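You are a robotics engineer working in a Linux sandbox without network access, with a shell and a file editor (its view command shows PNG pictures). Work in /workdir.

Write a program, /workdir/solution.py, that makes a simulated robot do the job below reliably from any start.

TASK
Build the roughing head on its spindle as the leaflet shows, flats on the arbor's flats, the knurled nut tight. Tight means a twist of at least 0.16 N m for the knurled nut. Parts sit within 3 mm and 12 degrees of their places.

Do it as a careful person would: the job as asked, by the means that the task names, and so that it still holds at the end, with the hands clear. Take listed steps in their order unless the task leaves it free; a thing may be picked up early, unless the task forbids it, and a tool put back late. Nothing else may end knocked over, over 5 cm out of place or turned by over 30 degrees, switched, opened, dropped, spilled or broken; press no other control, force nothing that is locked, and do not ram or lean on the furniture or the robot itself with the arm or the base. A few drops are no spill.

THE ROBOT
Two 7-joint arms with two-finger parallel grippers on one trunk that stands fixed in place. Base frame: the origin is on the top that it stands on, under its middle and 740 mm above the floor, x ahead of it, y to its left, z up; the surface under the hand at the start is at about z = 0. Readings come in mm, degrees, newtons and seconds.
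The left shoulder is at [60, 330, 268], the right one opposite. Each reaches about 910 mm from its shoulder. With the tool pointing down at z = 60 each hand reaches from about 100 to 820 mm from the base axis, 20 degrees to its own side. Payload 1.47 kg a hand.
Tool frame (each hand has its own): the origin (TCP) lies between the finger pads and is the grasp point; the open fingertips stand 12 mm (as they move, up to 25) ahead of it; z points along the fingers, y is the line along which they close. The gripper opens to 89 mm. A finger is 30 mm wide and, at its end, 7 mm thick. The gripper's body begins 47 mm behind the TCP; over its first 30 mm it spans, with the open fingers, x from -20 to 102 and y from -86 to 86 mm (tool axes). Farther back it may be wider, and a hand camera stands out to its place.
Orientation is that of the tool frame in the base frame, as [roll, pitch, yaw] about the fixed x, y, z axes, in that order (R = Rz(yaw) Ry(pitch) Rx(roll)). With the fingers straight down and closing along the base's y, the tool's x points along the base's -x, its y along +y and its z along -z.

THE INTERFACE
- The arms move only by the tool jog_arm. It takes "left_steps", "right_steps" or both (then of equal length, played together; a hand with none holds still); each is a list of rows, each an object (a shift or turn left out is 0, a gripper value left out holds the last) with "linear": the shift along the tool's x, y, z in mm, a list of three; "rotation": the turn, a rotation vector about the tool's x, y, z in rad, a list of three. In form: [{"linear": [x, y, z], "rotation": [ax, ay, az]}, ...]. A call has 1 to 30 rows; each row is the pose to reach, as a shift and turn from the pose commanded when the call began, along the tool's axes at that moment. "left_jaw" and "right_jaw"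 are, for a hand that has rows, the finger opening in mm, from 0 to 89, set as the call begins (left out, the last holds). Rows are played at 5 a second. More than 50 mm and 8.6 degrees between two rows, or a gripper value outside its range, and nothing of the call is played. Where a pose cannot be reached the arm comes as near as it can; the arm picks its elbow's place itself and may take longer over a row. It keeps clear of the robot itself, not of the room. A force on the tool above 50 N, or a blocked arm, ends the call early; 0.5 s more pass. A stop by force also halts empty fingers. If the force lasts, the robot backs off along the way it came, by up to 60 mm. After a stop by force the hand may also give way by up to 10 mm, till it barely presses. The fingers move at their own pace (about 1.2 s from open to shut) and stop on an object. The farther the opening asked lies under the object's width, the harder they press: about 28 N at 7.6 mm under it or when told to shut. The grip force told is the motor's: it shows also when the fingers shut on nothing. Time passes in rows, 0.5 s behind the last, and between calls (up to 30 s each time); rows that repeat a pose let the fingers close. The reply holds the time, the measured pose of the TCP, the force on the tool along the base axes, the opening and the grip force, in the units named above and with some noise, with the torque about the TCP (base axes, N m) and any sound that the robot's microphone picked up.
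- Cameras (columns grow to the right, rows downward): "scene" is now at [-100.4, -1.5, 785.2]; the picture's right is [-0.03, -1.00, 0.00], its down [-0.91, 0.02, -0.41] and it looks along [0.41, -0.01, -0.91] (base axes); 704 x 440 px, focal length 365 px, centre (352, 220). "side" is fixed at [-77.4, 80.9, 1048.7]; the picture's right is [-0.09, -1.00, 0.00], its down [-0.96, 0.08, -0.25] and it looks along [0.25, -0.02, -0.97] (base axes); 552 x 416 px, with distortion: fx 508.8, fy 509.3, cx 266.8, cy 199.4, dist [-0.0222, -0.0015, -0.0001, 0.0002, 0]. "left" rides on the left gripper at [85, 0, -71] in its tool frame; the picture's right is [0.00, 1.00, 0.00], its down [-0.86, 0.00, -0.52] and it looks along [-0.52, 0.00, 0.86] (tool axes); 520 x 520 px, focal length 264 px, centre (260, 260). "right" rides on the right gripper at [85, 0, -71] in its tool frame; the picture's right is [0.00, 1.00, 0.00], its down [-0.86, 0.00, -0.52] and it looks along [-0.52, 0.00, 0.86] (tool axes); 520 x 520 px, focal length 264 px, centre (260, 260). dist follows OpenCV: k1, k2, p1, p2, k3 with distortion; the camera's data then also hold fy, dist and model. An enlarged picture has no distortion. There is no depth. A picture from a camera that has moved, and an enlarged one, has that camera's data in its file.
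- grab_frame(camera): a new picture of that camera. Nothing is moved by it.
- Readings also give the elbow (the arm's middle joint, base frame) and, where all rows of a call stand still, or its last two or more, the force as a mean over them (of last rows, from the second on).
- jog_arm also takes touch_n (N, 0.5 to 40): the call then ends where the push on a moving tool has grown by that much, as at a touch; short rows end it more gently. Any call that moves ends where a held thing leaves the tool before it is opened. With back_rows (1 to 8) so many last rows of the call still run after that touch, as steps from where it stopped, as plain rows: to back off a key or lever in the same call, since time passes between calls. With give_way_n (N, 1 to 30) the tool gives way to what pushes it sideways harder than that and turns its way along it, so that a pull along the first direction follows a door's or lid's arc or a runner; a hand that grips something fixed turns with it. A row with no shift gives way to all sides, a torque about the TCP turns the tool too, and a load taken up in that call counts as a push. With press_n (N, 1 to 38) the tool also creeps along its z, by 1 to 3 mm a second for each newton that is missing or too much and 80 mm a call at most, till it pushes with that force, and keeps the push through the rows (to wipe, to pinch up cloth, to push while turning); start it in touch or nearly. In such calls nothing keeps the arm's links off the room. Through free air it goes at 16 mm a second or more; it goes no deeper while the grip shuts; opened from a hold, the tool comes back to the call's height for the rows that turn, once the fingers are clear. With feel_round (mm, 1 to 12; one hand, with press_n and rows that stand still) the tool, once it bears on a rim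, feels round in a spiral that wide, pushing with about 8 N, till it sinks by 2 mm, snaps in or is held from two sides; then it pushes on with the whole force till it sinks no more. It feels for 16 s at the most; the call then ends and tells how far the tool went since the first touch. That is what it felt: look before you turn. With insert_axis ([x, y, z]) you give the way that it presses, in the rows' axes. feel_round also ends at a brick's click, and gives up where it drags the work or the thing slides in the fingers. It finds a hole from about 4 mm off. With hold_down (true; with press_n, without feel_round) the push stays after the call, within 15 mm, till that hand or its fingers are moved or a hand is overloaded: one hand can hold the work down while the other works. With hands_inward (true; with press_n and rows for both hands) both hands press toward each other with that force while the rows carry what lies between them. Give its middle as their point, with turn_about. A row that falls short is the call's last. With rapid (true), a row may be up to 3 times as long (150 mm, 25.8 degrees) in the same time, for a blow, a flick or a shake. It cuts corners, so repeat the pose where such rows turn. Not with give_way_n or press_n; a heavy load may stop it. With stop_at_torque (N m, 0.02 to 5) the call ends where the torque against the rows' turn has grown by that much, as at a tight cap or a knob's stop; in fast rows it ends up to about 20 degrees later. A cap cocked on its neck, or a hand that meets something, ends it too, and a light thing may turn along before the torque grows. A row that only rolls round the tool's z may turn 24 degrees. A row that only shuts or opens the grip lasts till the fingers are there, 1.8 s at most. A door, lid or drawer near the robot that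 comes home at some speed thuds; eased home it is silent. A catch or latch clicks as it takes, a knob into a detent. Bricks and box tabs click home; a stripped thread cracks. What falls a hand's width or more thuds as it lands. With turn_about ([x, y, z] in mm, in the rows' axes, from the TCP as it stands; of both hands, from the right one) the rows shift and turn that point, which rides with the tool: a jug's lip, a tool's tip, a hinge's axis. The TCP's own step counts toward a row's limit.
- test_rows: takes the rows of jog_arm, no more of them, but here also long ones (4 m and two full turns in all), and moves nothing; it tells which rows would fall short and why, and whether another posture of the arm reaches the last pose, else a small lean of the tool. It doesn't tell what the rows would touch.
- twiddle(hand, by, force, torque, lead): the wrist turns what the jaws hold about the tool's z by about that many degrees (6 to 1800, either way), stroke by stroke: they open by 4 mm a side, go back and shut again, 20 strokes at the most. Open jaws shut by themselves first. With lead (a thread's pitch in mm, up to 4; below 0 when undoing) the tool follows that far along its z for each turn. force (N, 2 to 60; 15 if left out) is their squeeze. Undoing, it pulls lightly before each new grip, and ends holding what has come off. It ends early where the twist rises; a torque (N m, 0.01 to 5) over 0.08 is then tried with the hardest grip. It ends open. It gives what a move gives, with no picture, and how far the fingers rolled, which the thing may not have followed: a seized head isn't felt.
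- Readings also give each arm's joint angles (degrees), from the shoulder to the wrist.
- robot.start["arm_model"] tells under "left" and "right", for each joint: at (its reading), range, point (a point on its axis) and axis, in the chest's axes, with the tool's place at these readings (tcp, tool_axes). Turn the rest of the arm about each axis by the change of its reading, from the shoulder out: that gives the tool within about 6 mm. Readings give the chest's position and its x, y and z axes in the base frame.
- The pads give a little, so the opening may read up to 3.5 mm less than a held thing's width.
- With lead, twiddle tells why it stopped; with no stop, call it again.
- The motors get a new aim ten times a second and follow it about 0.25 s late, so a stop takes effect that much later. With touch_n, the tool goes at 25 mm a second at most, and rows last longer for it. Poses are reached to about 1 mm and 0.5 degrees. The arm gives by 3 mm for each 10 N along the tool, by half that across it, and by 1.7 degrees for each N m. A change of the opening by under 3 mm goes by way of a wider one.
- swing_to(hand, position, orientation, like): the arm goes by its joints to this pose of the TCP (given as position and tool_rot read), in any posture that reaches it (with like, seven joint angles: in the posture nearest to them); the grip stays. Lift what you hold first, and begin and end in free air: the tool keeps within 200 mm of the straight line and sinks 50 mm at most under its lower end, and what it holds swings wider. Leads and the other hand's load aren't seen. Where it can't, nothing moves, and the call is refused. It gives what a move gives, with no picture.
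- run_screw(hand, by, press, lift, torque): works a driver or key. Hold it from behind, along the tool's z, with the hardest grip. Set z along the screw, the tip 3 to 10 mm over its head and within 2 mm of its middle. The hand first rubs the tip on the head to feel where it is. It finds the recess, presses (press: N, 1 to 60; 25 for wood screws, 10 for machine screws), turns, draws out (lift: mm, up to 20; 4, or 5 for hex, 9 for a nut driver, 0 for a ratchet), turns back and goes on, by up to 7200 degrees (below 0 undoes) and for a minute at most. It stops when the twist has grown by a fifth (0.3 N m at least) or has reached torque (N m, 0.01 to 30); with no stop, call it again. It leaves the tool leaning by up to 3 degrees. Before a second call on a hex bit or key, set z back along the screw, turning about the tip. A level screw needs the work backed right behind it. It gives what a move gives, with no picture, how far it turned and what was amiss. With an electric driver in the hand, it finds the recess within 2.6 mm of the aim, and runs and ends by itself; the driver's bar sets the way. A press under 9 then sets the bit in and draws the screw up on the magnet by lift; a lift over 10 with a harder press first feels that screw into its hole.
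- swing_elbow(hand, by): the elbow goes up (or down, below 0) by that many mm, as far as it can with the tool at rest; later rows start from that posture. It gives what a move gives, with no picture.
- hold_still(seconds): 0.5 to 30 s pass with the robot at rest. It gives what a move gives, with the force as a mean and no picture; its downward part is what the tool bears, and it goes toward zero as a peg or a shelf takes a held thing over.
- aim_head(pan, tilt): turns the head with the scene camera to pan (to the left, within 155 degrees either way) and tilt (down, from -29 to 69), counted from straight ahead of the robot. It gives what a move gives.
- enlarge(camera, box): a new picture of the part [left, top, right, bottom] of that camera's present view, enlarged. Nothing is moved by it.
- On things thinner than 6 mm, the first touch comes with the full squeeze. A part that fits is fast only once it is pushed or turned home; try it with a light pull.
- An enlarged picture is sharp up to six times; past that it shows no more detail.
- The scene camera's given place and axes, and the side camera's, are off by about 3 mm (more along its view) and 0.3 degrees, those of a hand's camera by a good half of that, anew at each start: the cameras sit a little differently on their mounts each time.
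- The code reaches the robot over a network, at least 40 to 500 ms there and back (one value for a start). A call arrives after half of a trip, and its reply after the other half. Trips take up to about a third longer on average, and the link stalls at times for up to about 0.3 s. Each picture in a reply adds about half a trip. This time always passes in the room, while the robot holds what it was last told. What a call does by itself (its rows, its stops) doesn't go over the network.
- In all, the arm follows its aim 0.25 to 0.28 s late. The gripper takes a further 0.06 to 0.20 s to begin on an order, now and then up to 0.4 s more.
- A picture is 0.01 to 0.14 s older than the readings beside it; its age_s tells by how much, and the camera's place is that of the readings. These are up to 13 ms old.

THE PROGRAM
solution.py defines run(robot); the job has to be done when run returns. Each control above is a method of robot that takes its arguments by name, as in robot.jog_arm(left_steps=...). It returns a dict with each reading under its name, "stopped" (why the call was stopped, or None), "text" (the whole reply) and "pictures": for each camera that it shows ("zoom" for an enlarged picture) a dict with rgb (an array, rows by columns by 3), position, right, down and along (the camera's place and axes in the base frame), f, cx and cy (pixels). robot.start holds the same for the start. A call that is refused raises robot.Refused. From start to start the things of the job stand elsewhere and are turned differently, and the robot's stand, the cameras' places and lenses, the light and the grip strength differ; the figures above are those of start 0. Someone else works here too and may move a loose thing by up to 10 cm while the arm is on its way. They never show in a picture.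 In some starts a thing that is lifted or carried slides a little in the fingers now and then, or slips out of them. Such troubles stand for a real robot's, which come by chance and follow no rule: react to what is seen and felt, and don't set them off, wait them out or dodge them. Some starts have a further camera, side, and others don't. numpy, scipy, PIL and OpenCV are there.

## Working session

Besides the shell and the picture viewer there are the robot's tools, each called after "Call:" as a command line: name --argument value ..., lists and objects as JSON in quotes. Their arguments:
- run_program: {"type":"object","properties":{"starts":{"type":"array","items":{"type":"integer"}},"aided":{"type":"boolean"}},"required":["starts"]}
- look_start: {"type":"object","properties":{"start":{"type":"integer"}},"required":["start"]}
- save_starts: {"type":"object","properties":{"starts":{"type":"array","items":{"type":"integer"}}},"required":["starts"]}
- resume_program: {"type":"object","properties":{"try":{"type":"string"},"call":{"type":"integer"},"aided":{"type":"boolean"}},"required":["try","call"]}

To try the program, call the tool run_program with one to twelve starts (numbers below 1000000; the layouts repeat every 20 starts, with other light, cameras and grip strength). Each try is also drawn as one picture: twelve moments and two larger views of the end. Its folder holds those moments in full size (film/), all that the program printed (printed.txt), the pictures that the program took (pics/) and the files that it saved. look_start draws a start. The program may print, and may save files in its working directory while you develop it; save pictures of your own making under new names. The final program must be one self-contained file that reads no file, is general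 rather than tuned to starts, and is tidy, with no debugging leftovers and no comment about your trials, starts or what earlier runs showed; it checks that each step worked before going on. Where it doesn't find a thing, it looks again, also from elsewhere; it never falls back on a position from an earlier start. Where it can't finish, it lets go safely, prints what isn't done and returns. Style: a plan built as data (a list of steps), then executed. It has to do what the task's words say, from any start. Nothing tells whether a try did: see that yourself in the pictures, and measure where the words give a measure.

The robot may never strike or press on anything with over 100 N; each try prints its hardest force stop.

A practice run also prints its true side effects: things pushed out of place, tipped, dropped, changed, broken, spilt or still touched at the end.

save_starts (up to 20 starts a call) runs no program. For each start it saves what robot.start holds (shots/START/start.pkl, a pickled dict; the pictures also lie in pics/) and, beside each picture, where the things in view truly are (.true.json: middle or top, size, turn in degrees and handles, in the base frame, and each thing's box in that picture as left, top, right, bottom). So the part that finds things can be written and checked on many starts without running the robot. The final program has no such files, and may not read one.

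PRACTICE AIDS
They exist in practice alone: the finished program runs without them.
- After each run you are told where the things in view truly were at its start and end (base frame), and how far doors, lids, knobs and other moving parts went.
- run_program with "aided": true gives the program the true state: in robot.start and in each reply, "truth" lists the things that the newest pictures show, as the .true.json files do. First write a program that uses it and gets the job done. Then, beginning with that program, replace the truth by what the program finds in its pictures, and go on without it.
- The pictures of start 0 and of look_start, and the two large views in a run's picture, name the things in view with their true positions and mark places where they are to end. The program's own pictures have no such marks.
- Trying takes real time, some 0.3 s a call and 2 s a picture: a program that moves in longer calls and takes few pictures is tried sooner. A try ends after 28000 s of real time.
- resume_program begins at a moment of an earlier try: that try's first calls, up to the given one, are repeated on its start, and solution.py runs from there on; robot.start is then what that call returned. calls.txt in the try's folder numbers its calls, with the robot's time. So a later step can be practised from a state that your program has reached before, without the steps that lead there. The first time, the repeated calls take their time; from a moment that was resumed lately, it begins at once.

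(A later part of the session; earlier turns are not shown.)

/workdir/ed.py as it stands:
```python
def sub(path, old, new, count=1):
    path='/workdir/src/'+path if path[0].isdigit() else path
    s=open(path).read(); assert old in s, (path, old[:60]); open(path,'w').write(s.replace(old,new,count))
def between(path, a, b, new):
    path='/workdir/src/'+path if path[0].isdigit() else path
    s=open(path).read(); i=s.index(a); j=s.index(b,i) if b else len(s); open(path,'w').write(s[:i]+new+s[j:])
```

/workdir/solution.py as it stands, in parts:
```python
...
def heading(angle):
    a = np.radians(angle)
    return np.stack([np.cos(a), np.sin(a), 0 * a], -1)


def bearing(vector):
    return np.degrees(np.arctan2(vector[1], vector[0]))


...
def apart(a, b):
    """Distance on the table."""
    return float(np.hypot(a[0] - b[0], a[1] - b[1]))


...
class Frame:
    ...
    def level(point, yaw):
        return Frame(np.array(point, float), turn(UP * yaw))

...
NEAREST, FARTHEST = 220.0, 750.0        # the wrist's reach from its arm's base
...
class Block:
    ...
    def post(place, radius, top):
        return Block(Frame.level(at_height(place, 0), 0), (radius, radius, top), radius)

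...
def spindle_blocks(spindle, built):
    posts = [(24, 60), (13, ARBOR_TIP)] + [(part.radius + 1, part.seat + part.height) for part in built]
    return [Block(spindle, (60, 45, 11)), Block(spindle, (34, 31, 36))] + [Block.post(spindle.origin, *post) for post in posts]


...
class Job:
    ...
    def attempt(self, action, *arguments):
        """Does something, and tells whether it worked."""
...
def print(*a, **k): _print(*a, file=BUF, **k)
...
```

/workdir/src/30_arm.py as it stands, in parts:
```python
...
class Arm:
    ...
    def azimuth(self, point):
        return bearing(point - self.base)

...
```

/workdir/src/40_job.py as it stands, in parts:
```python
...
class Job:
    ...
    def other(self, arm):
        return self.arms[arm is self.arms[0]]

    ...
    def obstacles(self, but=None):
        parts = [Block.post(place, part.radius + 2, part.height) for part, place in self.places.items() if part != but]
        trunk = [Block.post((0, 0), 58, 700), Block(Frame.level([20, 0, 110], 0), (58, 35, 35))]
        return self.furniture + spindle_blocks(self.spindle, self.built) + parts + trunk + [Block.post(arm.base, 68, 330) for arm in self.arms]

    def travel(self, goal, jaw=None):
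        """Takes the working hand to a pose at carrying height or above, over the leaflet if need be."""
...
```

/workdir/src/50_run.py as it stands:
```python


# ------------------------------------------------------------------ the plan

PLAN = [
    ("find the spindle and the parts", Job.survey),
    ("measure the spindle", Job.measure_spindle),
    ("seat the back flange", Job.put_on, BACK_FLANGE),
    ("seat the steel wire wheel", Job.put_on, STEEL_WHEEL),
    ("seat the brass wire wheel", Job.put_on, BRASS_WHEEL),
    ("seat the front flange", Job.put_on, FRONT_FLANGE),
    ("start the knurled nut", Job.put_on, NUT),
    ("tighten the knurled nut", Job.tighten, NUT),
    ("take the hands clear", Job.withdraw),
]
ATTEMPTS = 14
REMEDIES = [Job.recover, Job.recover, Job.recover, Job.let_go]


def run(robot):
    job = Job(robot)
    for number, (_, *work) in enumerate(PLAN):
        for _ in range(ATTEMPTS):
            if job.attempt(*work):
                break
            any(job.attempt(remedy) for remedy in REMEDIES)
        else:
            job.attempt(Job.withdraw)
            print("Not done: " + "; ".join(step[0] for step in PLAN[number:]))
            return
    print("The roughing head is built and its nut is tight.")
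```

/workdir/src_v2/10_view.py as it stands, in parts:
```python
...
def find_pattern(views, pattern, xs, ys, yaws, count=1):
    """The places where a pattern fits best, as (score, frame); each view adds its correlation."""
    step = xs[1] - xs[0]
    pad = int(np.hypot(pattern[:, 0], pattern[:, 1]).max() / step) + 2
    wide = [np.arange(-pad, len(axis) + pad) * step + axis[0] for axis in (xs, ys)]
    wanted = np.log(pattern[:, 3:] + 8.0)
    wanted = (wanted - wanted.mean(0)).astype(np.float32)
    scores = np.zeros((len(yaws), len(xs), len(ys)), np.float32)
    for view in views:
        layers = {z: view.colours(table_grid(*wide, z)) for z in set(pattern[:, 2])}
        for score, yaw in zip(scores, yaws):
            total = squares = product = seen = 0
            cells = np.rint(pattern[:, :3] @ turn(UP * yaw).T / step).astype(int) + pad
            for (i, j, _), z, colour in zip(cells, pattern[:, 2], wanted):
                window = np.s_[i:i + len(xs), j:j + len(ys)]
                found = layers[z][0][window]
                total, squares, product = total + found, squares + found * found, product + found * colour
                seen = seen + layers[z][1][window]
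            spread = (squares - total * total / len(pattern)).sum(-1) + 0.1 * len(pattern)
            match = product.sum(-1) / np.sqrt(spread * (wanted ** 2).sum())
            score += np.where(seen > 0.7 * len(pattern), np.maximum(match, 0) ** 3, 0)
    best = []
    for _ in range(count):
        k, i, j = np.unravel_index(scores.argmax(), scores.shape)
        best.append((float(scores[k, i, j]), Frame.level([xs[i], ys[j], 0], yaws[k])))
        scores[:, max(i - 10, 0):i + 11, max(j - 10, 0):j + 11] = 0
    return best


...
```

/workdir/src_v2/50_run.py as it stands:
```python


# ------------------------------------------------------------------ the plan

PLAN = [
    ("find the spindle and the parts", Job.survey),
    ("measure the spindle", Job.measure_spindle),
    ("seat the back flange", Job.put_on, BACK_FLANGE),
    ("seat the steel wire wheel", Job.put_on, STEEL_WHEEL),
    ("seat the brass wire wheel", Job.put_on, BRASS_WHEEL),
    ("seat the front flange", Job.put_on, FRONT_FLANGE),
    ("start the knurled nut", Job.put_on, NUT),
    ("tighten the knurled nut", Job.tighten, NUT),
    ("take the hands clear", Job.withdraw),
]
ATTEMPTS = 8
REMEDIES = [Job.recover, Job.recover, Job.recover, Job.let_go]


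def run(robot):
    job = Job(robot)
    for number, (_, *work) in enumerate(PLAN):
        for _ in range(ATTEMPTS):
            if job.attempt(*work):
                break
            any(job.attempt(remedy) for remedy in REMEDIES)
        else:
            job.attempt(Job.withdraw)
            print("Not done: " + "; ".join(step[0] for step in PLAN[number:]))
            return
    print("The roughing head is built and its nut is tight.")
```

View /workdir/v/a.png

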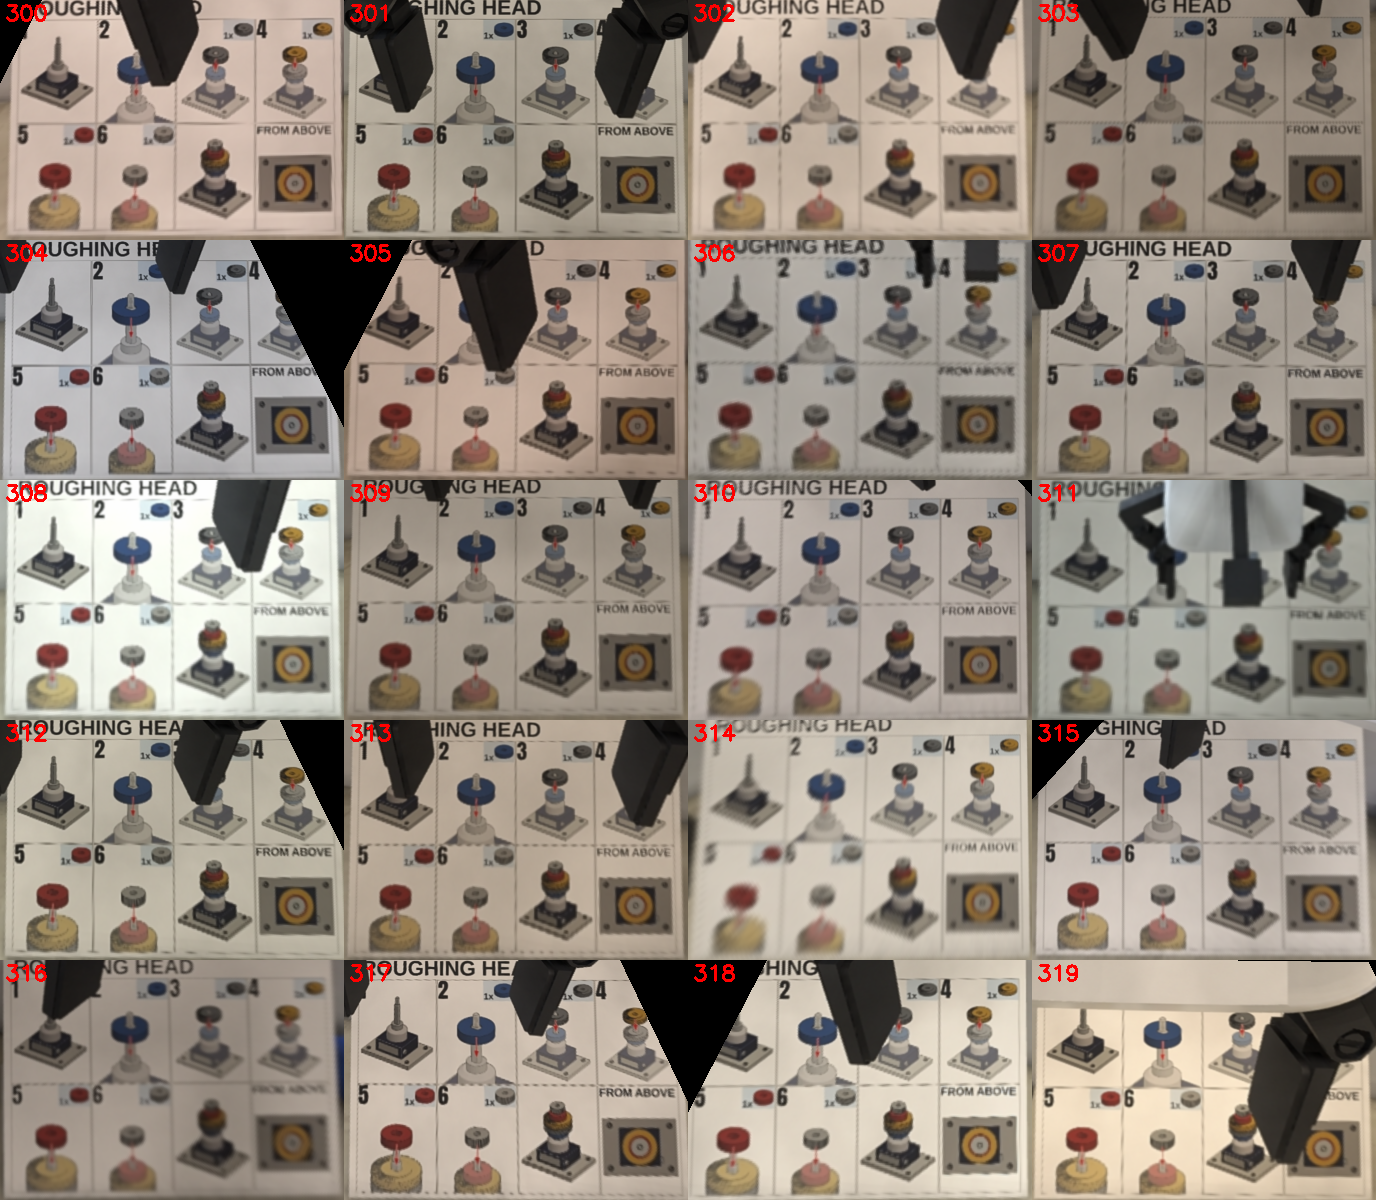

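```bash
cd /workdir && cp -r src src_v3 && python - <<'E'
from ed import *
sub('src/12_parts.py' if 'total = squares = product' in open('src/12_parts.py').read() else 'src/10_view.py','total = squares = product = seen = 0','total = squares = agreement = seen = 0')
f='src/10_view.py'
sub(f,'total, squares, product = total + found, squares + found * found, product + found * colour','total, squares, agreement = total + found, squares + found * found, agreement + found * colour')
sub(f,'match = product.sum(-1)','match = agreement.sum(-1)')
sub('src/50_run.py','''            any(job.attempt(remedy) for remedy in REMEDIES)
''','''            for remedy in REMEDIES:
                if job.attempt(remedy):
                    break
''')
E
./build.sh final && python -m pyflakes solution.py 2>&1 | head; awk 'length>135' solution.py | cut -c1-160; python - <<'E'
import re
s=open('/workdir/solution.py').read()
names=set(re.findall(r'^\s*def (\w+)',s,re.M))|set(n for l in re.findall(r'^([A-Z_, ]+) =',s,re.M) for n in re.split(r',\s*',l))
print([n for n in names if len(re.findall(r'\b'+n+r'\b',s))<2])
E
./build.sh
```

```text
1434 solution.py
python3.13: No module named pyflakes
        chord = (1 - shares) * apart(start.origin, self.base) * heading(0.0) + shares * apart(goal.origin, self.base) * heading(sweep / bend)
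        points = self.base + np.linalg.norm(chord, axis=1, keepdims=True) * heading(self.azimuth(start.origin) + bend * bearing(chord.T))
        return self.furniture + spindle_blocks(self.spindle, self.built) + parts + trunk + [Block.post(arm.base, 68, 330) for arm in self.arms]
            beyond = sum(apart(place, arm.base) > FARTHEST or apart(place, self.other(arm).base) < 215 for place in self.places.values())
['    MOST_TWIST', 'run', '__matmul__']
1543 solution.py
```

Call:
run_program --starts '[249,250,251,252,253,254,255,256,257,258,259,235]'

```text
start 249: the program ran to its end; ended at 448 s after 153 calls; force stops 0; side effects: none; picture: runs/035_start249/film.png
truly, at the start (base frame, mm): back flange middle [246.0, 129.0, 6.0], turned -106.0 degrees; steel wire wheel middle [318.0, -13.0, 7.0], turned 31.0 degrees; brass wire wheel middle [136.0, 2.0, 7.0], turned -6.0 degrees; front flange middle [95.0, -173.0, 6.0], turned 160.0 degrees; knurled nut middle [287.0, -449.0, 8.0], turned 35.0 degrees; leaflet middle [536.0, 38.0, 133.0], turned -87.0 degrees; parts bin middle [550.0, -550.0, 35.0], turned -87.0 degrees
truly, at the end (base frame, mm): back flange middle [240.0, -100.0, 76.0], turned -91.0 degrees; steel wire wheel middle [240.0, -100.0, 88.0], turned 89.0 degrees; brass wire wheel middle [240.0, -99.0, 101.0], turned 90.0 degrees; front flange middle [240.0, -99.0, 113.0], turned 89.0 degrees; knurled nut middle [240.0, -100.0, 127.0], turned -171.0 degrees
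The roughing head is built and its nut is tight. cpu 57

start 250: the program ran to its end; ended at 454 s after 165 calls; force stops 0; side effects: none; picture: runs/035_start250/film.png
truly, at the start (base frame, mm): back flange middle [464.0, 79.0, 6.0], turned -167.0 degrees; steel wire wheel middle [297.0, 312.0, 7.0], turned 107.0 degrees; brass wire wheel middle [528.0, 208.0, 7.0], turned 65.0 degrees; front flange middle [217.0, -94.0, 6.0], turned -180.0 degrees; knurled nut middle [95.0, 193.0, 8.0], turned -107.0 degrees; leaflet middle [575.0, -53.0, 133.0], turned -136.0 degrees
truly, at the end (base frame, mm): back flange middle [347.0, 149.0, 76.0], turned -140.0 degrees; steel wire wheel middle [346.0, 148.0, 88.0], turned 43.0 degrees; brass wire wheel middle [346.0, 148.0, 101.0], turned 43.0 degrees; front flange middle [346.0, 148.0, 113.0], turned -139.0 degrees; knurled nut middle [346.0, 149.0, 127.0], turned -75.0 degrees
Setback: the part slipped out of the fingers
The roughing head is built and its nut is tight. cpu 49

start 251: the program ran to its end; ended at 737 s after 269 calls; force stops 0; side effects: none; picture: runs/035_start251/film.png
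truly, at the start (base frame, mm): back flange middle [105.0, 124.0, 6.0], turned -49.0 degrees; steel wire wheel middle [171.0, -34.0, 7.0], turned -138.0 degrees; brass wire wheel middle [370.0, -50.0, 7.0], turned 113.0 degrees; front flange middle [151.0, -200.0, 6.0], turned 72.0 degrees; knurled nut middle [253.0, -367.0, 8.0], turned 150.0 degrees; leaflet middle [556.0, -27.0, 133.0], turned -91.0 degrees; parts bin middle [600.0, -550.0, 35.0], turned -87.0 degrees
truly, at the end (base frame, mm): back flange middle [290.0, -101.0, 76.0], turned -93.0 degrees; steel wire wheel middle [290.0, -99.0, 88.0], turned -89.0 degrees; brass wire wheel middle [290.0, -100.0, 101.0], turned 90.0 degrees; front flange middle [290.0, -100.0, 113.0], turned 91.0 degrees; knurled nut middle [290.0, -100.0, 127.0], turned -56.0 degrees
Setback: the part slipped out of the fingers
TUMBLED#22 steel m0.32 [224. -65.  12.] tilt 7 None 
Setback: the part slipped out of the fingers
Setback: the part slipped out of the fingers
Setback: the part slipped out of the fingers
The roughing head is built and its nut is tight. cpu 135

start 252: the program ran to its end; ended at 485 s after 169 calls; force stops 0; side effects: none; picture: runs/035_start252/film.png
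truly, at the start (base frame, mm): back flange middle [285.0, 28.0, 6.0], turned -134.0 degrees; steel wire wheel middle [400.0, -319.0, 7.0], turned -82.0 degrees; brass wire wheel middle [395.0, -228.0, 7.0], turned -165.0 degrees; front flange middle [386.0, -59.0, 6.0], turned -175.0 degrees; knurled nut middle [205.0, -204.0, 8.0], turned 123.0 degrees; leaflet middle [573.0, -86.0, 133.0], turned -87.0 degrees; parts bin middle [600.0, -550.0, 35.0], turned -87.0 degrees
truly, at the end (base frame, mm): back flange middle [290.0, -100.0, 76.0], turned -90.0 degrees; steel wire wheel middle [290.0, -99.0, 88.0], turned 90.0 degrees; brass wire wheel middle [290.0, -99.0, 101.0], turned -89.0 degrees; front flange middle [290.0, -100.0, 113.0], turned -87.0 degrees; knurled nut middle [290.0, -100.0, 127.0], turned -100.0 degrees
Setback: the part slipped out of the fingers
Setback: the part slipped out of the fingers
The roughing head is built and its nut is tight. cpu 69

start 253: the program ran to its end; ended at 416 s after 147 calls; force stops 0; side effects: none; picture: runs/035_start253/film.png
truly, at the start (base frame, mm): back flange middle [432.0, -231.0, 6.0], turned -44.0 degrees; steel wire wheel middle [159.0, -139.0, 7.0], turned -125.0 degrees; brass wire wheel middle [278.0, 48.0, 7.0], turned 166.0 degrees; front flange middle [259.0, -285.0, 6.0], turned 125.0 degrees; knurled nut middle [345.0, -24.0, 8.0], turned -55.0 degrees; leaflet middle [609.0, 8.0, 133.0], turned -82.0 degrees; parts bin middle [650.0, -600.0, 35.0], turned -87.0 degrees
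truly, at the end (base frame, mm): back flange middle [340.0, -150.0, 76.0], turned -89.0 degrees; steel wire wheel middle [340.0, -149.0, 88.0], turned -90.0 degrees; brass wire wheel middle [340.0, -150.0, 101.0], turned 89.0 degrees; front flange middle [340.0, -150.0, 113.0], turned 90.0 degrees; knurled nut middle [340.0, -150.0, 127.0], turned 0.0 degrees
The roughing head is built and its nut is tight. cpu 58

start 254: the program ran to its end; ended at 480 s after 197 calls; force stops 0; side effects: none; picture: runs/035_start254/film.png
truly, at the start (base frame, mm): back flange middle [185.0, 131.0, 6.0], turned 113.0 degrees; steel wire wheel middle [338.0, 191.0, 7.0], turned -22.0 degrees; brass wire wheel middle [201.0, -42.0, 7.0], turned -84.0 degrees; front flange middle [66.0, -160.0, 6.0], turned -19.0 degrees; knurled nut middle [164.0, 35.0, 8.0], turned 26.0 degrees; leaflet middle [542.0, -16.0, 133.0], turned -151.0 degrees
truly, at the end (base frame, mm): back flange middle [276.0, 77.0, 76.0], turned 44.0 degrees; steel wire wheel middle [276.0, 77.0, 88.0], turned -135.0 degrees; brass wire wheel middle [276.0, 77.0, 101.0], turned -136.0 degrees; front flange middle [275.0, 78.0, 113.0], turned -135.0 degrees; knurled nut middle [276.0, 78.0, 127.0], turned 156.0 degrees
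Setback: the part slipped out of the fingers
Setback: the fingers didn't get hold of the brass wire wheel
Setback: the part slipped out of the fingers
The roughing head is built and its nut is tight. cpu 53

start 255: the program ran to its end; ended at 425 s after 155 calls; force stops 0; side effects: none; picture: runs/035_start255/film.png
truly, at the start (base frame, mm): back flange middle [361.0, -22.0, 6.0], turned 81.0 degrees; steel wire wheel middle [448.0, -76.0, 7.0], turned 72.0 degrees; brass wire wheel middle [250.0, -203.0, 7.0], turned -42.0 degrees; front flange middle [246.0, -321.0, 6.0], turned 21.0 degrees; knurled nut middle [382.0, -341.0, 8.0], turned 21.0 degrees; leaflet middle [573.0, 49.0, 133.0], turned -41.0 degrees
truly, at the end (base frame, mm): back flange middle [347.0, -149.0, 76.0], turned 132.0 degrees; steel wire wheel middle [347.0, -148.0, 88.0], turned 135.0 degrees; brass wire wheel middle [347.0, -148.0, 101.0], turned -47.0 degrees; front flange middle [347.0, -149.0, 113.0], turned 133.0 degrees; knurled nut middle [346.0, -149.0, 127.0], turned 125.0 degrees
The roughing head is built and its nut is tight. cpu 48

start 256: the program ran to its end; ended at 429 s after 152 calls; force stops 0; side effects: none; picture: runs/035_start256/film.png
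truly, at the start (base frame, mm): back flange middle [179.0, -107.0, 6.0], turned 50.0 degrees; steel wire wheel middle [408.0, -423.0, 7.0], turned 59.0 degrees; brass wire wheel middle [193.0, -254.0, 7.0], turned 177.0 degrees; front flange middle [514.0, -240.0, 6.0], turned -142.0 degrees; knurled nut middle [367.0, -282.0, 8.0], turned -104.0 degrees; leaflet middle [567.0, -3.0, 133.0], turned -41.0 degrees
truly, at the end (base frame, mm): back flange middle [346.0, -148.0, 76.0], turned -44.0 degrees; steel wire wheel middle [347.0, -148.0, 88.0], turned 134.0 degrees; brass wire wheel middle [347.0, -149.0, 101.0], turned 135.0 degrees; front flange middle [347.0, -149.0, 113.0], turned -47.0 degrees; knurled nut middle [346.0, -149.0, 127.0], turned -42.0 degrees
The roughing head is built and its nut is tight. cpu 45

start 257: the program ran to its end; ended at 452 s after 165 calls; force stops 0; side effects: none; picture: runs/035_start257/film.png
truly, at the start (base frame, mm): back flange middle [129.0, -135.0, 6.0], turned -33.0 degrees; steel wire wheel middle [243.0, -307.0, 7.0], turned 76.0 degrees; brass wire wheel middle [200.0, 49.0, 7.0], turned 32.0 degrees; front flange middle [297.0, 88.0, 6.0], turned 22.0 degrees; knurled nut middle [377.0, -147.0, 8.0], turned 13.0 degrees; leaflet middle [556.0, -75.0, 133.0], turned -83.0 degrees
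truly, at the end (base frame, mm): back flange middle [290.0, -100.0, 76.0], turned -91.0 degrees; steel wire wheel middle [290.0, -100.0, 88.0], turned 90.0 degrees; brass wire wheel middle [290.0, -100.0, 101.0], turned 90.0 degrees; front flange middle [290.0, -100.0, 113.0], turned 89.0 degrees; knurled nut middle [290.0, -100.0, 127.0], turned 129.0 degrees
The roughing head is built and its nut is tight. cpu 67

start 258: the program ran to its end; ended at 456 s after 159 calls; force stops 0; side effects: none; picture: runs/035_start258/film.png
truly, at the start (base frame, mm): back flange middle [416.0, 323.0, 6.0], turned -146.0 degrees; steel wire wheel middle [251.0, 314.0, 7.0], turned 8.0 degrees; brass wire wheel middle [165.0, 213.0, 7.0], turned 135.0 degrees; front flange middle [303.0, -154.0, 6.0], turned 72.0 degrees; knurled nut middle [216.0, -81.0, 8.0], turned 85.0 degrees; leaflet middle [578.0, 211.0, 133.0], turned -86.0 degrees
truly, at the end (base frame, mm): back flange middle [290.0, 200.0, 76.0], turned 86.0 degrees; steel wire wheel middle [290.0, 200.0, 88.0], turned -90.0 degrees; brass wire wheel middle [290.0, 200.0, 101.0], turned 90.0 degrees; front flange middle [290.0, 201.0, 113.0], turned 90.0 degrees; knurled nut middle [290.0, 200.0, 127.0], turned -163.0 degrees
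The roughing head is built and its nut is tight. cpu 66

start 259: the program ran to its end; ended at 558 s after 216 calls; force stops 0; side effects: none; picture: runs/035_start259/film.png
truly, at the start (base frame, mm): back flange middle [322.0, 104.0, 6.0], turned -121.0 degrees; steel wire wheel middle [480.0, -168.0, 7.0], turned -105.0 degrees; brass wire wheel middle [219.0, -104.0, 7.0], turned -149.0 degrees; front flange middle [400.0, -396.0, 6.0], turned -178.0 degrees; knurled nut middle [199.0, -203.0, 8.0], turned -52.0 degrees; leaflet middle [638.0, -130.0, 133.0], turned -87.0 degrees
truly, at the end (base frame, mm): back flange middle [340.0, -199.0, 76.0], turned -92.0 degrees; steel wire wheel middle [340.0, -200.0, 88.0], turned 89.0 degrees; brass wire wheel middle [340.0, -200.0, 101.0], turned -90.0 degrees; front flange middle [340.0, -199.0, 113.0], turned -91.0 degrees; knurled nut middle [340.0, -200.0, 127.0], turned -161.0 degrees
Setback: the part slipped out of the fingers
Setback: the part slipped out of the fingers
TUMBLED#39 knurl m0.54 [ 178. -169.    8.] tilt 180 None 
TUMBLED#43 knurl m0.34 [253.  26.  15.] tilt 90 None 
The roughing head is built and its nut is tight. cpu 113

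start 235: the program ran to its end; ended at 446 s after 154 calls; force stops 0; side effects: none; picture: runs/035_start235/film.png
truly, at the start (base frame, mm): back flange middle [361.0, -22.0, 6.0], turned 81.0 degrees; steel wire wheel middle [448.0, -76.0, 7.0], turned 72.0 degrees; brass wire wheel middle [250.0, -202.0, 7.0], turned -42.0 degrees; front flange middle [246.0, -321.0, 6.0], turned 21.0 degrees; knurled nut middle [382.0, -340.0, 8.0], turned 21.0 degrees; leaflet middle [573.0, 50.0, 133.0], turned -41.0 degrees
truly, at the end (base frame, mm): back flange middle [346.0, -148.0, 76.0], turned 133.0 degrees; steel wire wheel middle [346.0, -149.0, 88.0], turned 134.0 degrees; brass wire wheel middle [346.0, -148.0, 101.0], turned -46.0 degrees; front flange middle [347.0, -148.0, 113.0], turned 134.0 degrees; knurled nut middle [346.0, -148.0, 127.0], turned 125.0 degrees
The roughing head is built and its nut is tight. cpu 45
```

```bash
cd /workdir && ls runs | tail -3 && python - <<'E'
from ed import *
sub('src/30_arm.py','''        chord = (1 - shares) * apart(start.origin, self.base) * heading(0.0) + shares * apart(goal.origin, self.base) * heading(sweep / bend)
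        points = self.base + np.linalg.norm(chord, axis=1, keepdims=True) * heading(self.azimuth(start.origin) + bend * bearing(chord.T))
''','''        first, last = apart(start.origin, self.base), apart(goal.origin, self.base)
        chord = (1 - shares) * first * heading(0.0) + shares * last * heading(sweep / bend)
        azimuths = self.azimuth(start.origin) + bend * bearing(chord.T)
        points = self.base + np.linalg.norm(chord, axis=1, keepdims=True) * heading(azimuths)
''')
sub('src/40_job.py','''        trunk = [Block.post((0, 0), 58, 700), Block(Frame.level([20, 0, 110], 0), (58, 35, 35))]
        return self.furniture + spindle_blocks(self.spindle, self.built) + parts + trunk + [Block.post(arm.base, 68, 330) for arm in self.arms]
''','''        trunk = [Block.post((0, 0), 58, 700), Block(Frame.level([20, 0, 110], 0), (58, 35, 35))]
        bases = [Block.post(arm.base, 68, 330) for arm in self.arms]
        return self.furniture + spindle_blocks(self.spindle, self.built) + parts + trunk + bases
''')
sub('src/40_job.py','''            beyond = sum(apart(place, arm.base) > FARTHEST or apart(place, self.other(arm).base) < 215 for place in self.places.values())
''','''            beyond = sum(apart(place, arm.base) > FARTHEST or apart(place, self.other(arm).base) < 215
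                         for place in self.places.values())
''')
E
./build.sh final && cp solution.py v/final_v2.py && grep -n -i "DEV\|truth\|open(\|pickle\|\.last\b\|print(" solution.py; grep -n "#" solution.py | grep -v "# ---" | cut -c1-170; md5sum solution.py
```

```text
035_start257
035_start258
035_start259
1438 solution.py
1403:            print(f"Setback: {setback}")
1436:            print("Not done: " + "; ".join(step[0] for step in PLAN[number:]))
1438:    print("The roughing head is built and its nut is tight.")
21:    face: float     # radius of the flat top face
22:    seat: float     # height of its underside in the finished head
23:    tint: tuple     # its blueness and redness against the table
24:    keyed: bool = True      # a disc with two flats in its bore and both faces alike; else the nut
42:COLLAR_RADIUS, COLLAR_HEIGHT = 9.0, 5.0     # under the nut
160:# Patterns are lists of (x, y, z, r, g, b): a spot in the thing's own frame and its rough colour.
294:# An outline is an array (n, 2, 3): points on a thing's edges, each with a second one just along the edge.
376:LEVEL = 6.0     # a part that tilts by less lies flat
491:SHOULDER, ARBOR_TIP = 117.0, 133.8      # heights where the flats end and where the thread ends
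492:THREAD_START = 126.5                    # the nut's underside where its thread takes
494:NUT_TORQUE = 0.28                       # N m, with a margin over the 0.16 that counts as tight
553:CARRY_HEIGHT = 185.0        # the TCP's height at which a held part clears the arbor
554:WRIST = 247.0               # from the TCP back to the wrist
555:NEAREST, FARTHEST = 220.0, 750.0        # the wrist's reach from its arm's base
556:LEANS = (0, 8, 14, 20, 26, 32, 38, -8, -14, -20, -26, -32, -38)      # of the tool in a grasp
557:MOST_SLANT = 66.0           # of a held part that the hand can still lay flat
558:ELBOW_ROOM = 420.0          # that an arm needs round its base
559:BENCH = (620.0, 400.0)      # how far the bench reaches from the spindle, along its plate and across
560:OPEN_GROUND = np.array([330.0, 0.0, 0.0])       # where neither arm is near the robot's body
620:    rounding: float = 0.0       # of its upright edges
681:    MOST_TWIST = 150.0      # of the tool's x against the direction from the arm's base
859:        self.arm = self.fitter = None       # the arm at work, and the one that builds the head
863:        self.places = {}        # the middle of each loose part's top face
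864:        self.misses = []        # (part, place) where a close look found no such part
867:        self.held = None        # the part in the hand, and its frame in the tool's
73863c132963051f3ce6c36f0bdcae0b  solution.py
```

Call:
run_program --starts '[1400,1401,1402,1403,1404,1405,1406,1407,1408,1409]'

```text
start 1400: the program ran to its end; ended at 962 s after 520 calls; force stops 0; side effects: rh brass on the floor; picture: runs/036_start1400/film.png
truly, at the start (base frame, mm): back flange middle [139.0, 224.0, 6.0], turned -109.0 degrees; steel wire wheel middle [299.0, 47.0, 7.0], turned -162.0 degrees; brass wire wheel middle [275.0, 293.0, 7.0], turned -64.0 degrees; front flange middle [51.0, -160.0, 6.0], turned 101.0 degrees; knurled nut middle [166.0, -123.0, 8.0], turned 132.0 degrees; leaflet middle [497.0, 119.0, 133.0], turned -91.0 degrees
truly, at the end (base frame, mm): back flange middle [190.0, 100.0, 76.0], turned -89.0 degrees; steel wire wheel middle [190.0, 101.0, 88.0], turned -90.0 degrees; brass wire wheel middle [-5242.0, 6620.0, -711.0], turned -49.0 degrees; front flange middle [51.0, -160.0, 6.0], turned 101.0 degrees; knurled nut middle [166.0, -123.0, 8.0], turned 132.0 degrees
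Setback: the part slipped out of the fingers
Setback: the brass wire wheel is nowhere to be seen
Setback: the brass wire wheel is nowhere to be seen
Setback: the brass wire wheel is nowhere to be seen
Setback: the brass wire wheel is nowhere to be seen
Setback: the brass wire wheel is nowhere to be seen
Setback: the brass wire wheel is nowhere to be seen
Setback: the brass wire wheel is nowhere to be seen
Setback: the brass wire wheel is nowhere to be seen
Setback: the brass wire wheel is nowhere to be seen
Setback: the brass wire wheel is nowhere to be seen
Setback: the brass wire wheel is nowhere to be seen
Setback: the brass wire wheel is nowhere to be seen
Setback: the brass wire wheel is nowhere to be seen
Not done: seat the brass wire wheel; seat the front flange; start the knurled nut; tighten the knurled nut; take the hands clear

start 1401: the program ran to its end; ended at 530 s after 188 calls; force stops 0; side effects: none; picture: runs/036_start1401/film.png
truly, at the start (base frame, mm): back flange middle [88.0, -201.0, 6.0], turned 109.0 degrees; steel wire wheel middle [336.0, -212.0, 7.0], turned -30.0 degrees; brass wire wheel middle [179.0, 22.0, 7.0], turned -161.0 degrees; front flange middle [237.0, -293.0, 6.0], turned -162.0 degrees; knurled nut middle [144.0, -125.0, 8.0], turned -66.0 degrees; leaflet middle [522.0, -48.0, 133.0], turned -88.0 degrees; parts bin middle [550.0, -600.0, 35.0], turned -87.0 degrees
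truly, at the end (base frame, mm): back flange middle [240.0, -150.0, 76.0], turned 89.0 degrees; steel wire wheel middle [240.0, -150.0, 88.0], turned -92.0 degrees; brass wire wheel middle [240.0, -150.0, 101.0], turned -90.0 degrees; front flange middle [240.0, -150.0, 113.0], turned -91.0 degrees; knurled nut middle [240.0, -150.0, 127.0], turned -56.0 degrees
The roughing head is built and its nut is tight.

start 1402: the program ran to its end; ended at 1601 s after 919 calls; force stops 0; side effects: rh nut on the floor; picture: runs/036_start1402/film.png
truly, at the start (base frame, mm): back flange middle [373.0, -53.0, 6.0], turned -94.0 degrees; steel wire wheel middle [342.0, -282.0, 7.0], turned -32.0 degrees; brass wire wheel middle [164.0, -134.0, 7.0], turned 104.0 degrees; front flange middle [283.0, -492.0, 6.0], turned -8.0 degrees; knurled nut middle [386.0, -464.0, 8.0], turned -155.0 degrees; leaflet middle [570.0, -42.0, 133.0], turned -86.0 degrees; parts bin middle [600.0, -600.0, 35.0], turned -87.0 degrees
truly, at the end (base frame, mm): back flange middle [290.0, -150.0, 76.0], turned -95.0 degrees; steel wire wheel middle [290.0, -150.0, 88.0], turned -92.0 degrees; brass wire wheel middle [290.0, -151.0, 101.0], turned 89.0 degrees; front flange middle [290.0, -151.0, 113.0], turned 88.0 degrees; knurled nut middle [-1696.0, -2695.0, -732.0], turned 50.0 degrees
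Setback: the part slipped out of the fingers
Setback: the part slipped out of the fingers
Setback: the part slipped out of the fingers
Setback: the knurled nut is nowhere to be seen
Setback: the knurled nut is nowhere to be seen
Setback: the knurled nut is nowhere to be seen
Setback: the knurled nut is nowhere to be seen
Setback: the knurled nut is nowhere to be seen
Setback: the knurled nut is nowhere to be seen
Setback: the knurled nut is nowhere to be seen
Setback: the knurled nut is nowhere to be seen
Setback: the knurled nut is nowhere to be seen
Setback: the knurled nut is nowhere to be seen
Setback: the knurled nut is nowhere to be seen
Setback: the knurled nut is nowhere to be seen
Not done: start the knurled nut; tighten the knurled nut; take the hands clear

start 1403: the program ran to its end; ended at 503 s after 173 calls; force stops 0; side effects: none; picture: runs/036_start1403/film.png
truly, at the start (base frame, mm): back flange middle [177.0, -43.0, 6.0], turned 96.0 degrees; steel wire wheel middle [183.0, -317.0, 7.0], turned 165.0 degrees; brass wire wheel middle [306.0, -275.0, 7.0], turned 12.0 degrees; front flange middle [222.0, -194.0, 6.0], turned -11.0 degrees; knurled nut middle [421.0, -320.0, 8.0], turned -33.0 degrees; leaflet middle [531.0, 5.0, 133.0], turned -106.0 degrees
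truly, at the end (base frame, mm): back flange middle [290.0, -100.0, 76.0], turned 85.0 degrees; steel wire wheel middle [290.0, -99.0, 88.0], turned -91.0 degrees; brass wire wheel middle [290.0, -99.0, 101.0], turned 91.0 degrees; front flange middle [290.0, -100.0, 113.0], turned 91.0 degrees; knurled nut middle [290.0, -100.0, 127.0], turned 83.0 degrees
The roughing head is built and its nut is tight.

start 1404: the program ran to its end; ended at 555 s after 206 calls; force stops 0; side effects: none; picture: runs/036_start1404/film.png
truly, at the start (base frame, mm): back flange middle [149.0, -177.0, 6.0], turned -2.0 degrees; steel wire wheel middle [53.0, -113.0, 7.0], turned -15.0 degrees; brass wire wheel middle [320.0, 131.0, 7.0], turned -160.0 degrees; front flange middle [363.0, -278.0, 6.0], turned 69.0 degrees; knurled nut middle [230.0, -375.0, 8.0], turned -95.0 degrees; leaflet middle [550.0, -117.0, 133.0], turned -90.0 degrees; parts bin middle [550.0, -550.0, 35.0], turned -87.0 degrees
truly, at the end (base frame, mm): back flange middle [240.0, -99.0, 76.0], turned -89.0 degrees; steel wire wheel middle [240.0, -99.0, 88.0], turned 90.0 degrees; brass wire wheel middle [240.0, -100.0, 101.0], turned -90.0 degrees; front flange middle [240.0, -101.0, 113.0], turned 88.0 degrees; knurled nut middle [240.0, -100.0, 127.0], turned 9.0 degrees
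Setback: the fingers didn't get hold of the steel wire wheel
The roughing head is built and its nut is tight.

start 1405: the program ran to its end; ended at 497 s after 197 calls; force stops 0; side effects: none; picture: runs/036_start1405/film.png
truly, at the start (base frame, mm): back flange middle [407.0, -42.0, 6.0], turned 157.0 degrees; steel wire wheel middle [190.0, 14.0, 7.0], turned 25.0 degrees; brass wire wheel middle [231.0, 161.0, 7.0], turned 44.0 degrees; front flange middle [185.0, -159.0, 6.0], turned -76.0 degrees; knurled nut middle [258.0, -324.0, 8.0], turned -42.0 degrees; leaflet middle [587.0, -104.0, 133.0], turned -85.0 degrees
truly, at the end (base frame, mm): back flange middle [290.0, -100.0, 76.0], turned 90.0 degrees; steel wire wheel middle [290.0, -100.0, 88.0], turned -91.0 degrees; brass wire wheel middle [290.0, -100.0, 101.0], turned 91.0 degrees; front flange middle [290.0, -101.0, 113.0], turned 88.0 degrees; knurled nut middle [290.0, -100.0, 127.0], turned 71.0 degrees
Setback: the part slipped out of the fingers
Setback: the part slipped out of the fingers
The roughing head is built and its nut is tight.

start 1406: the program ran to its end; ended at 516 s after 197 calls; force stops 0; side effects: none; picture: runs/036_start1406/film.png
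truly, at the start (base frame, mm): back flange middle [374.0, 162.0, 6.0], turned -33.0 degrees; steel wire wheel middle [289.0, 21.0, 7.0], turned -82.0 degrees; brass wire wheel middle [172.0, 251.0, 7.0], turned 56.0 degrees; front flange middle [264.0, 310.0, 6.0], turned -142.0 degrees; knurled nut middle [376.0, -15.0, 8.0], turned 1.0 degrees; leaflet middle [556.0, 184.0, 133.0], turned -88.0 degrees; parts bin middle [600.0, -250.0, 35.0], turned -87.0 degrees
truly, at the end (base frame, mm): back flange middle [290.0, 200.0, 76.0], turned -92.0 degrees; steel wire wheel middle [290.0, 200.0, 88.0], turned -90.0 degrees; brass wire wheel middle [290.0, 200.0, 101.0], turned 89.0 degrees; front flange middle [290.0, 199.0, 113.0], turned 89.0 degrees; knurled nut middle [290.0, 200.0, 127.0], turned 88.0 degrees
The roughing head is built and its nut is tight.

start 1407: the program ran to its end; ended at 466 s after 170 calls; force stops 0; side effects: none; picture: runs/036_start1407/film.png
truly, at the start (base frame, mm): back flange middle [368.0, -148.0, 6.0], turned -80.0 degrees; steel wire wheel middle [175.0, -212.0, 7.0], turned -146.0 degrees; brass wire wheel middle [377.0, 12.0, 7.0], turned 29.0 degrees; front flange middle [296.0, -245.0, 6.0], turned 79.0 degrees; knurled nut middle [402.0, -264.0, 8.0], turned 151.0 degrees; leaflet middle [551.0, -32.0, 133.0], turned -92.0 degrees
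truly, at the end (base frame, mm): back flange middle [290.0, -100.0, 76.0], turned -90.0 degrees; steel wire wheel middle [290.0, -99.0, 88.0], turned -90.0 degrees; brass wire wheel middle [290.0, -100.0, 101.0], turned 90.0 degrees; front flange middle [290.0, -100.0, 113.0], turned 87.0 degrees; knurled nut middle [290.0, -100.0, 127.0], turned 64.0 degrees
Setback: the arm can't turn the knurled nut to fit the arbor
The roughing head is built and its nut is tight.

start 1408: the program ran to its end; ended at 501 s after 190 calls; force stops 0; side effects: none; picture: runs/036_start1408/film.png
truly, at the start (base frame, mm): back flange middle [196.0, 118.0, 6.0], turned -27.0 degrees; steel wire wheel middle [140.0, -239.0, 7.0], turned 101.0 degrees; brass wire wheel middle [377.0, -235.0, 7.0], turned -122.0 degrees; front flange middle [132.0, -130.0, 6.0], turned 172.0 degrees; knurled nut middle [210.0, -13.0, 8.0], turned 45.0 degrees; leaflet middle [590.0, -85.0, 133.0], turned -94.0 degrees; parts bin middle [600.0, -550.0, 35.0], turned -87.0 degrees
truly, at the end (base frame, mm): back flange middle [290.0, -100.0, 76.0], turned -90.0 degrees; steel wire wheel middle [290.0, -100.0, 88.0], turned 90.0 degrees; brass wire wheel middle [290.0, -100.0, 101.0], turned -89.0 degrees; front flange middle [290.0, -100.0, 113.0], turned 92.0 degrees; knurled nut middle [290.0, -100.0, 127.0], turned 46.0 degrees
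The roughing head is built and its nut is tight.

start 1409: the program ran to its end; ended at 438 s after 150 calls; force stops 0; side effects: none; picture: runs/036_start1409/film.png
truly, at the start (base frame, mm): back flange middle [246.0, 129.0, 6.0], turned -106.0 degrees; steel wire wheel middle [318.0, -13.0, 7.0], turned 31.0 degrees; brass wire wheel middle [136.0, 2.0, 7.0], turned -6.0 degrees; front flange middle [95.0, -173.0, 6.0], turned 160.0 degrees; knurled nut middle [287.0, -449.0, 8.0], turned 35.0 degrees; leaflet middle [536.0, 38.0, 133.0], turned -87.0 degrees; parts bin middle [550.0, -550.0, 35.0], turned -87.0 degrees
truly, at the end (base frame, mm): back flange middle [240.0, -99.0, 76.0], turned -92.0 degrees; steel wire wheel middle [240.0, -100.0, 88.0], turned 90.0 degrees; brass wire wheel middle [240.0, -100.0, 101.0], turned 90.0 degrees; front flange middle [240.0, -100.0, 113.0], turned 90.0 degrees; knurled nut middle [240.0, -100.0, 127.0], turned -170.0 degrees
The roughing head is built and its nut is tight.
```

```bash
cd /workdir; ls runs/036_start1400 runs/036_start1400/film; ls runs/036_start1400/pics | head -5; grep -n -i "left the tool\|thud" runs/036_start1400/calls.txt | cut -c1-300; grep -n -i "left the tool\|thud" runs/036_start1402/calls.txt | cut -c1-300; sed -n 1,3p runs/036_start1400/calls.txt | cut -c1-300
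```

```text
runs/036_start1400:
calls.txt
film
film.png
pics
printed.txt
solution.py

runs/036_start1400/film:
00_0s.png
01_113s.png
02_259s.png
03_465s.png
04_563s.png
05_632s.png
06_692s.png
07_744s.png
08_796s.png
09_855s.png
10_909s.png
11_962s.png
000_left.json
000_left.png
000_right.json
000_right.png
000_scene.json
1 6.8 s jog_arm
2 7.9 s jog_arm
3 8.7 s jog_arm
```

View /workdir/runs/036_start1400/film.png

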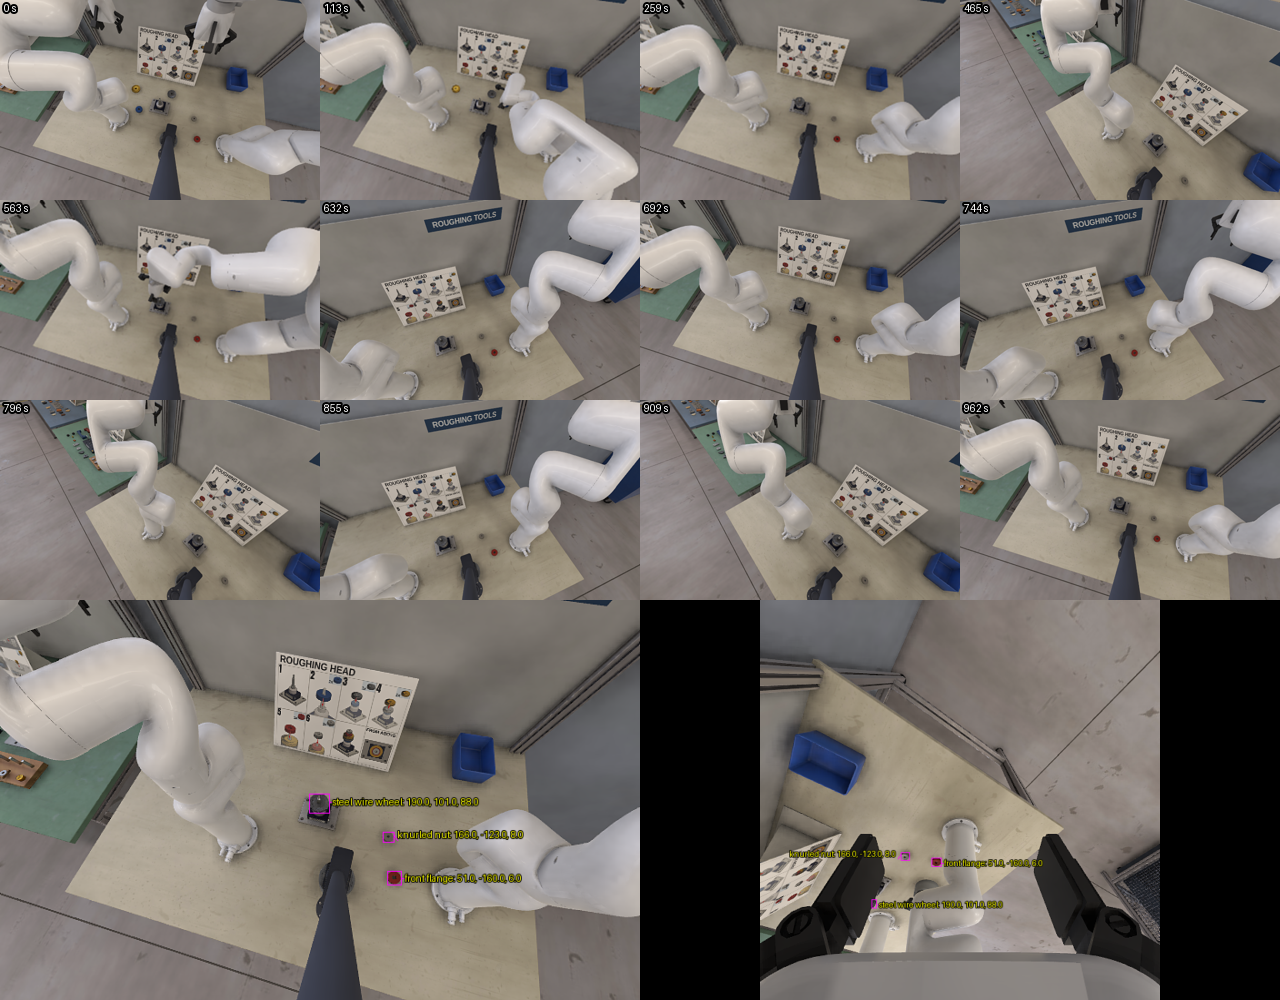

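```bash
cd /workdir && ls runs/036_start1400/pics/*.png | xargs -n1 basename | tr '\n' ' ' | cut -c1-700; echo; sed -n 55,100p runs/036_start1400/calls.txt | tr '\n' ';'; echo; python - <<'E'
import json,glob
for f in sorted(glob.glob('/workdir/runs/036_start1400/pics/*.json'))[14:34]:
    d=json.load(open(f)); print(f.split('/')[-1], d.get('position'))
E
```

```text
000_left.png 000_right.png 000_scene.png 000_side.png 009_scene.png 014_zoom.png 017_zoom.png 021_zoom.png 024_zoom.png 037_zoom.png 040_zoom.png 058_zoom.png 061_zoom.png 072_zoom.png 081_zoom.png 088_zoom.png 090_zoom.png 099_zoom.png 108_zoom.png 115_zoom.png 118_zoom.png 125_zoom.png 130_zoom.png 132_zoom.png 135_scene.png 137_scene.png 139_scene.png 141_scene.png 144_left.png 147_left.png 150_left.png 155_right.png 158_right.png 161_right.png 164_zoom.png 166_zoom.png 168_scene.png 170_scene.png 172_scene.png 174_scene.png 178_left.png 181_left.png 184_left.png 190_right.png 193_right.png 196_right.png 199_zoom.png 201_zoom.png 203_scene.png 205_scene.png 207_scene.png 209_scene.png 212

55 119.1 s jog_arm;56 119.2 s enlarge;57 120.5 s jog_arm;58 121.4 s jog_arm;59 124.8 s jog_arm;60 129.1 s jog_arm;61 130.9 s jog_arm;62 132.9 s jog_arm;63 134.2 s jog_arm;64 134.3 s enlarge;65 139.9 s jog_arm;66 141.7 s jog_arm;67 147.2 s test_rows;68 152.1 s jog_arm;69 152.2 s enlarge;70 157.5 s jog_arm;71 157.6 s enlarge;72 160.7 s jog_arm;73 161.5 s jog_arm;74 162.3 s jog_arm;75 164.2 s jog_arm;76 165.6 s jog_arm;77 165.7 s test_rows;78 168.8 s jog_arm;79 168.9 s enlarge;80 170.2 s jog_arm;81 171.0 s jog_arm;82 174.2 s jog_arm;83 177.7 s jog_arm;84 179.7 s jog_arm;85 180.7 s jog_arm;86 180.8 s enlarge;87 186.5 s jog_arm;88 187.9 s jog_arm;89 191.8 s test_rows;90 197.3 s jog_arm;91 198.6 s jog_arm;92 198.7 s enlarge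;93 204.4 s jog_arm;94 204.5 s enlarge;95 207.5 s jog_arm;96 209.4 s jog_arm;97 210.8 s jog_arm;98 211.0 s test_rows;99 213.0 s jog_arm;100 215.0 s jog_arm;
081_zoom.json [141.9, 167.3, 251.8]
088_zoom.json [363.0, 95.7, 251.3]
090_zoom.json [364.9, 99.1, 142.2]
099_zoom.json [154.6, 180.3, 253.6]
108_zoom.json [161.4, 181.1, 255.1]
115_zoom.json [303.3, 369.2, 252.5]
118_zoom.json [301.2, 371.2, 144.2]
125_zoom.json [254.0, 167.6, 255.1]
130_zoom.json [213.2, 182.7, 252.4]
132_zoom.json [267.7, 131.3, 257.3]
135_scene.json [-102.1, 15.3, 785.3]
137_scene.json [-113.4, 55.0, 797.6]
139_scene.json [-92.3, -24.8, 797.6]
141_scene.json [-102.2, 15.2, 785.2]
144_left.json [476.6, 486.4, 447.7]
147_left.json [471.4, 142.1, 447.5]
150_left.json [246.1, -78.3, 449.0]
155_right.json [478.2, -481.6, 446.3]
158_right.json [468.2, -140.3, 449.2]
161_right.json [252.6, 72.7, 446.5]
```

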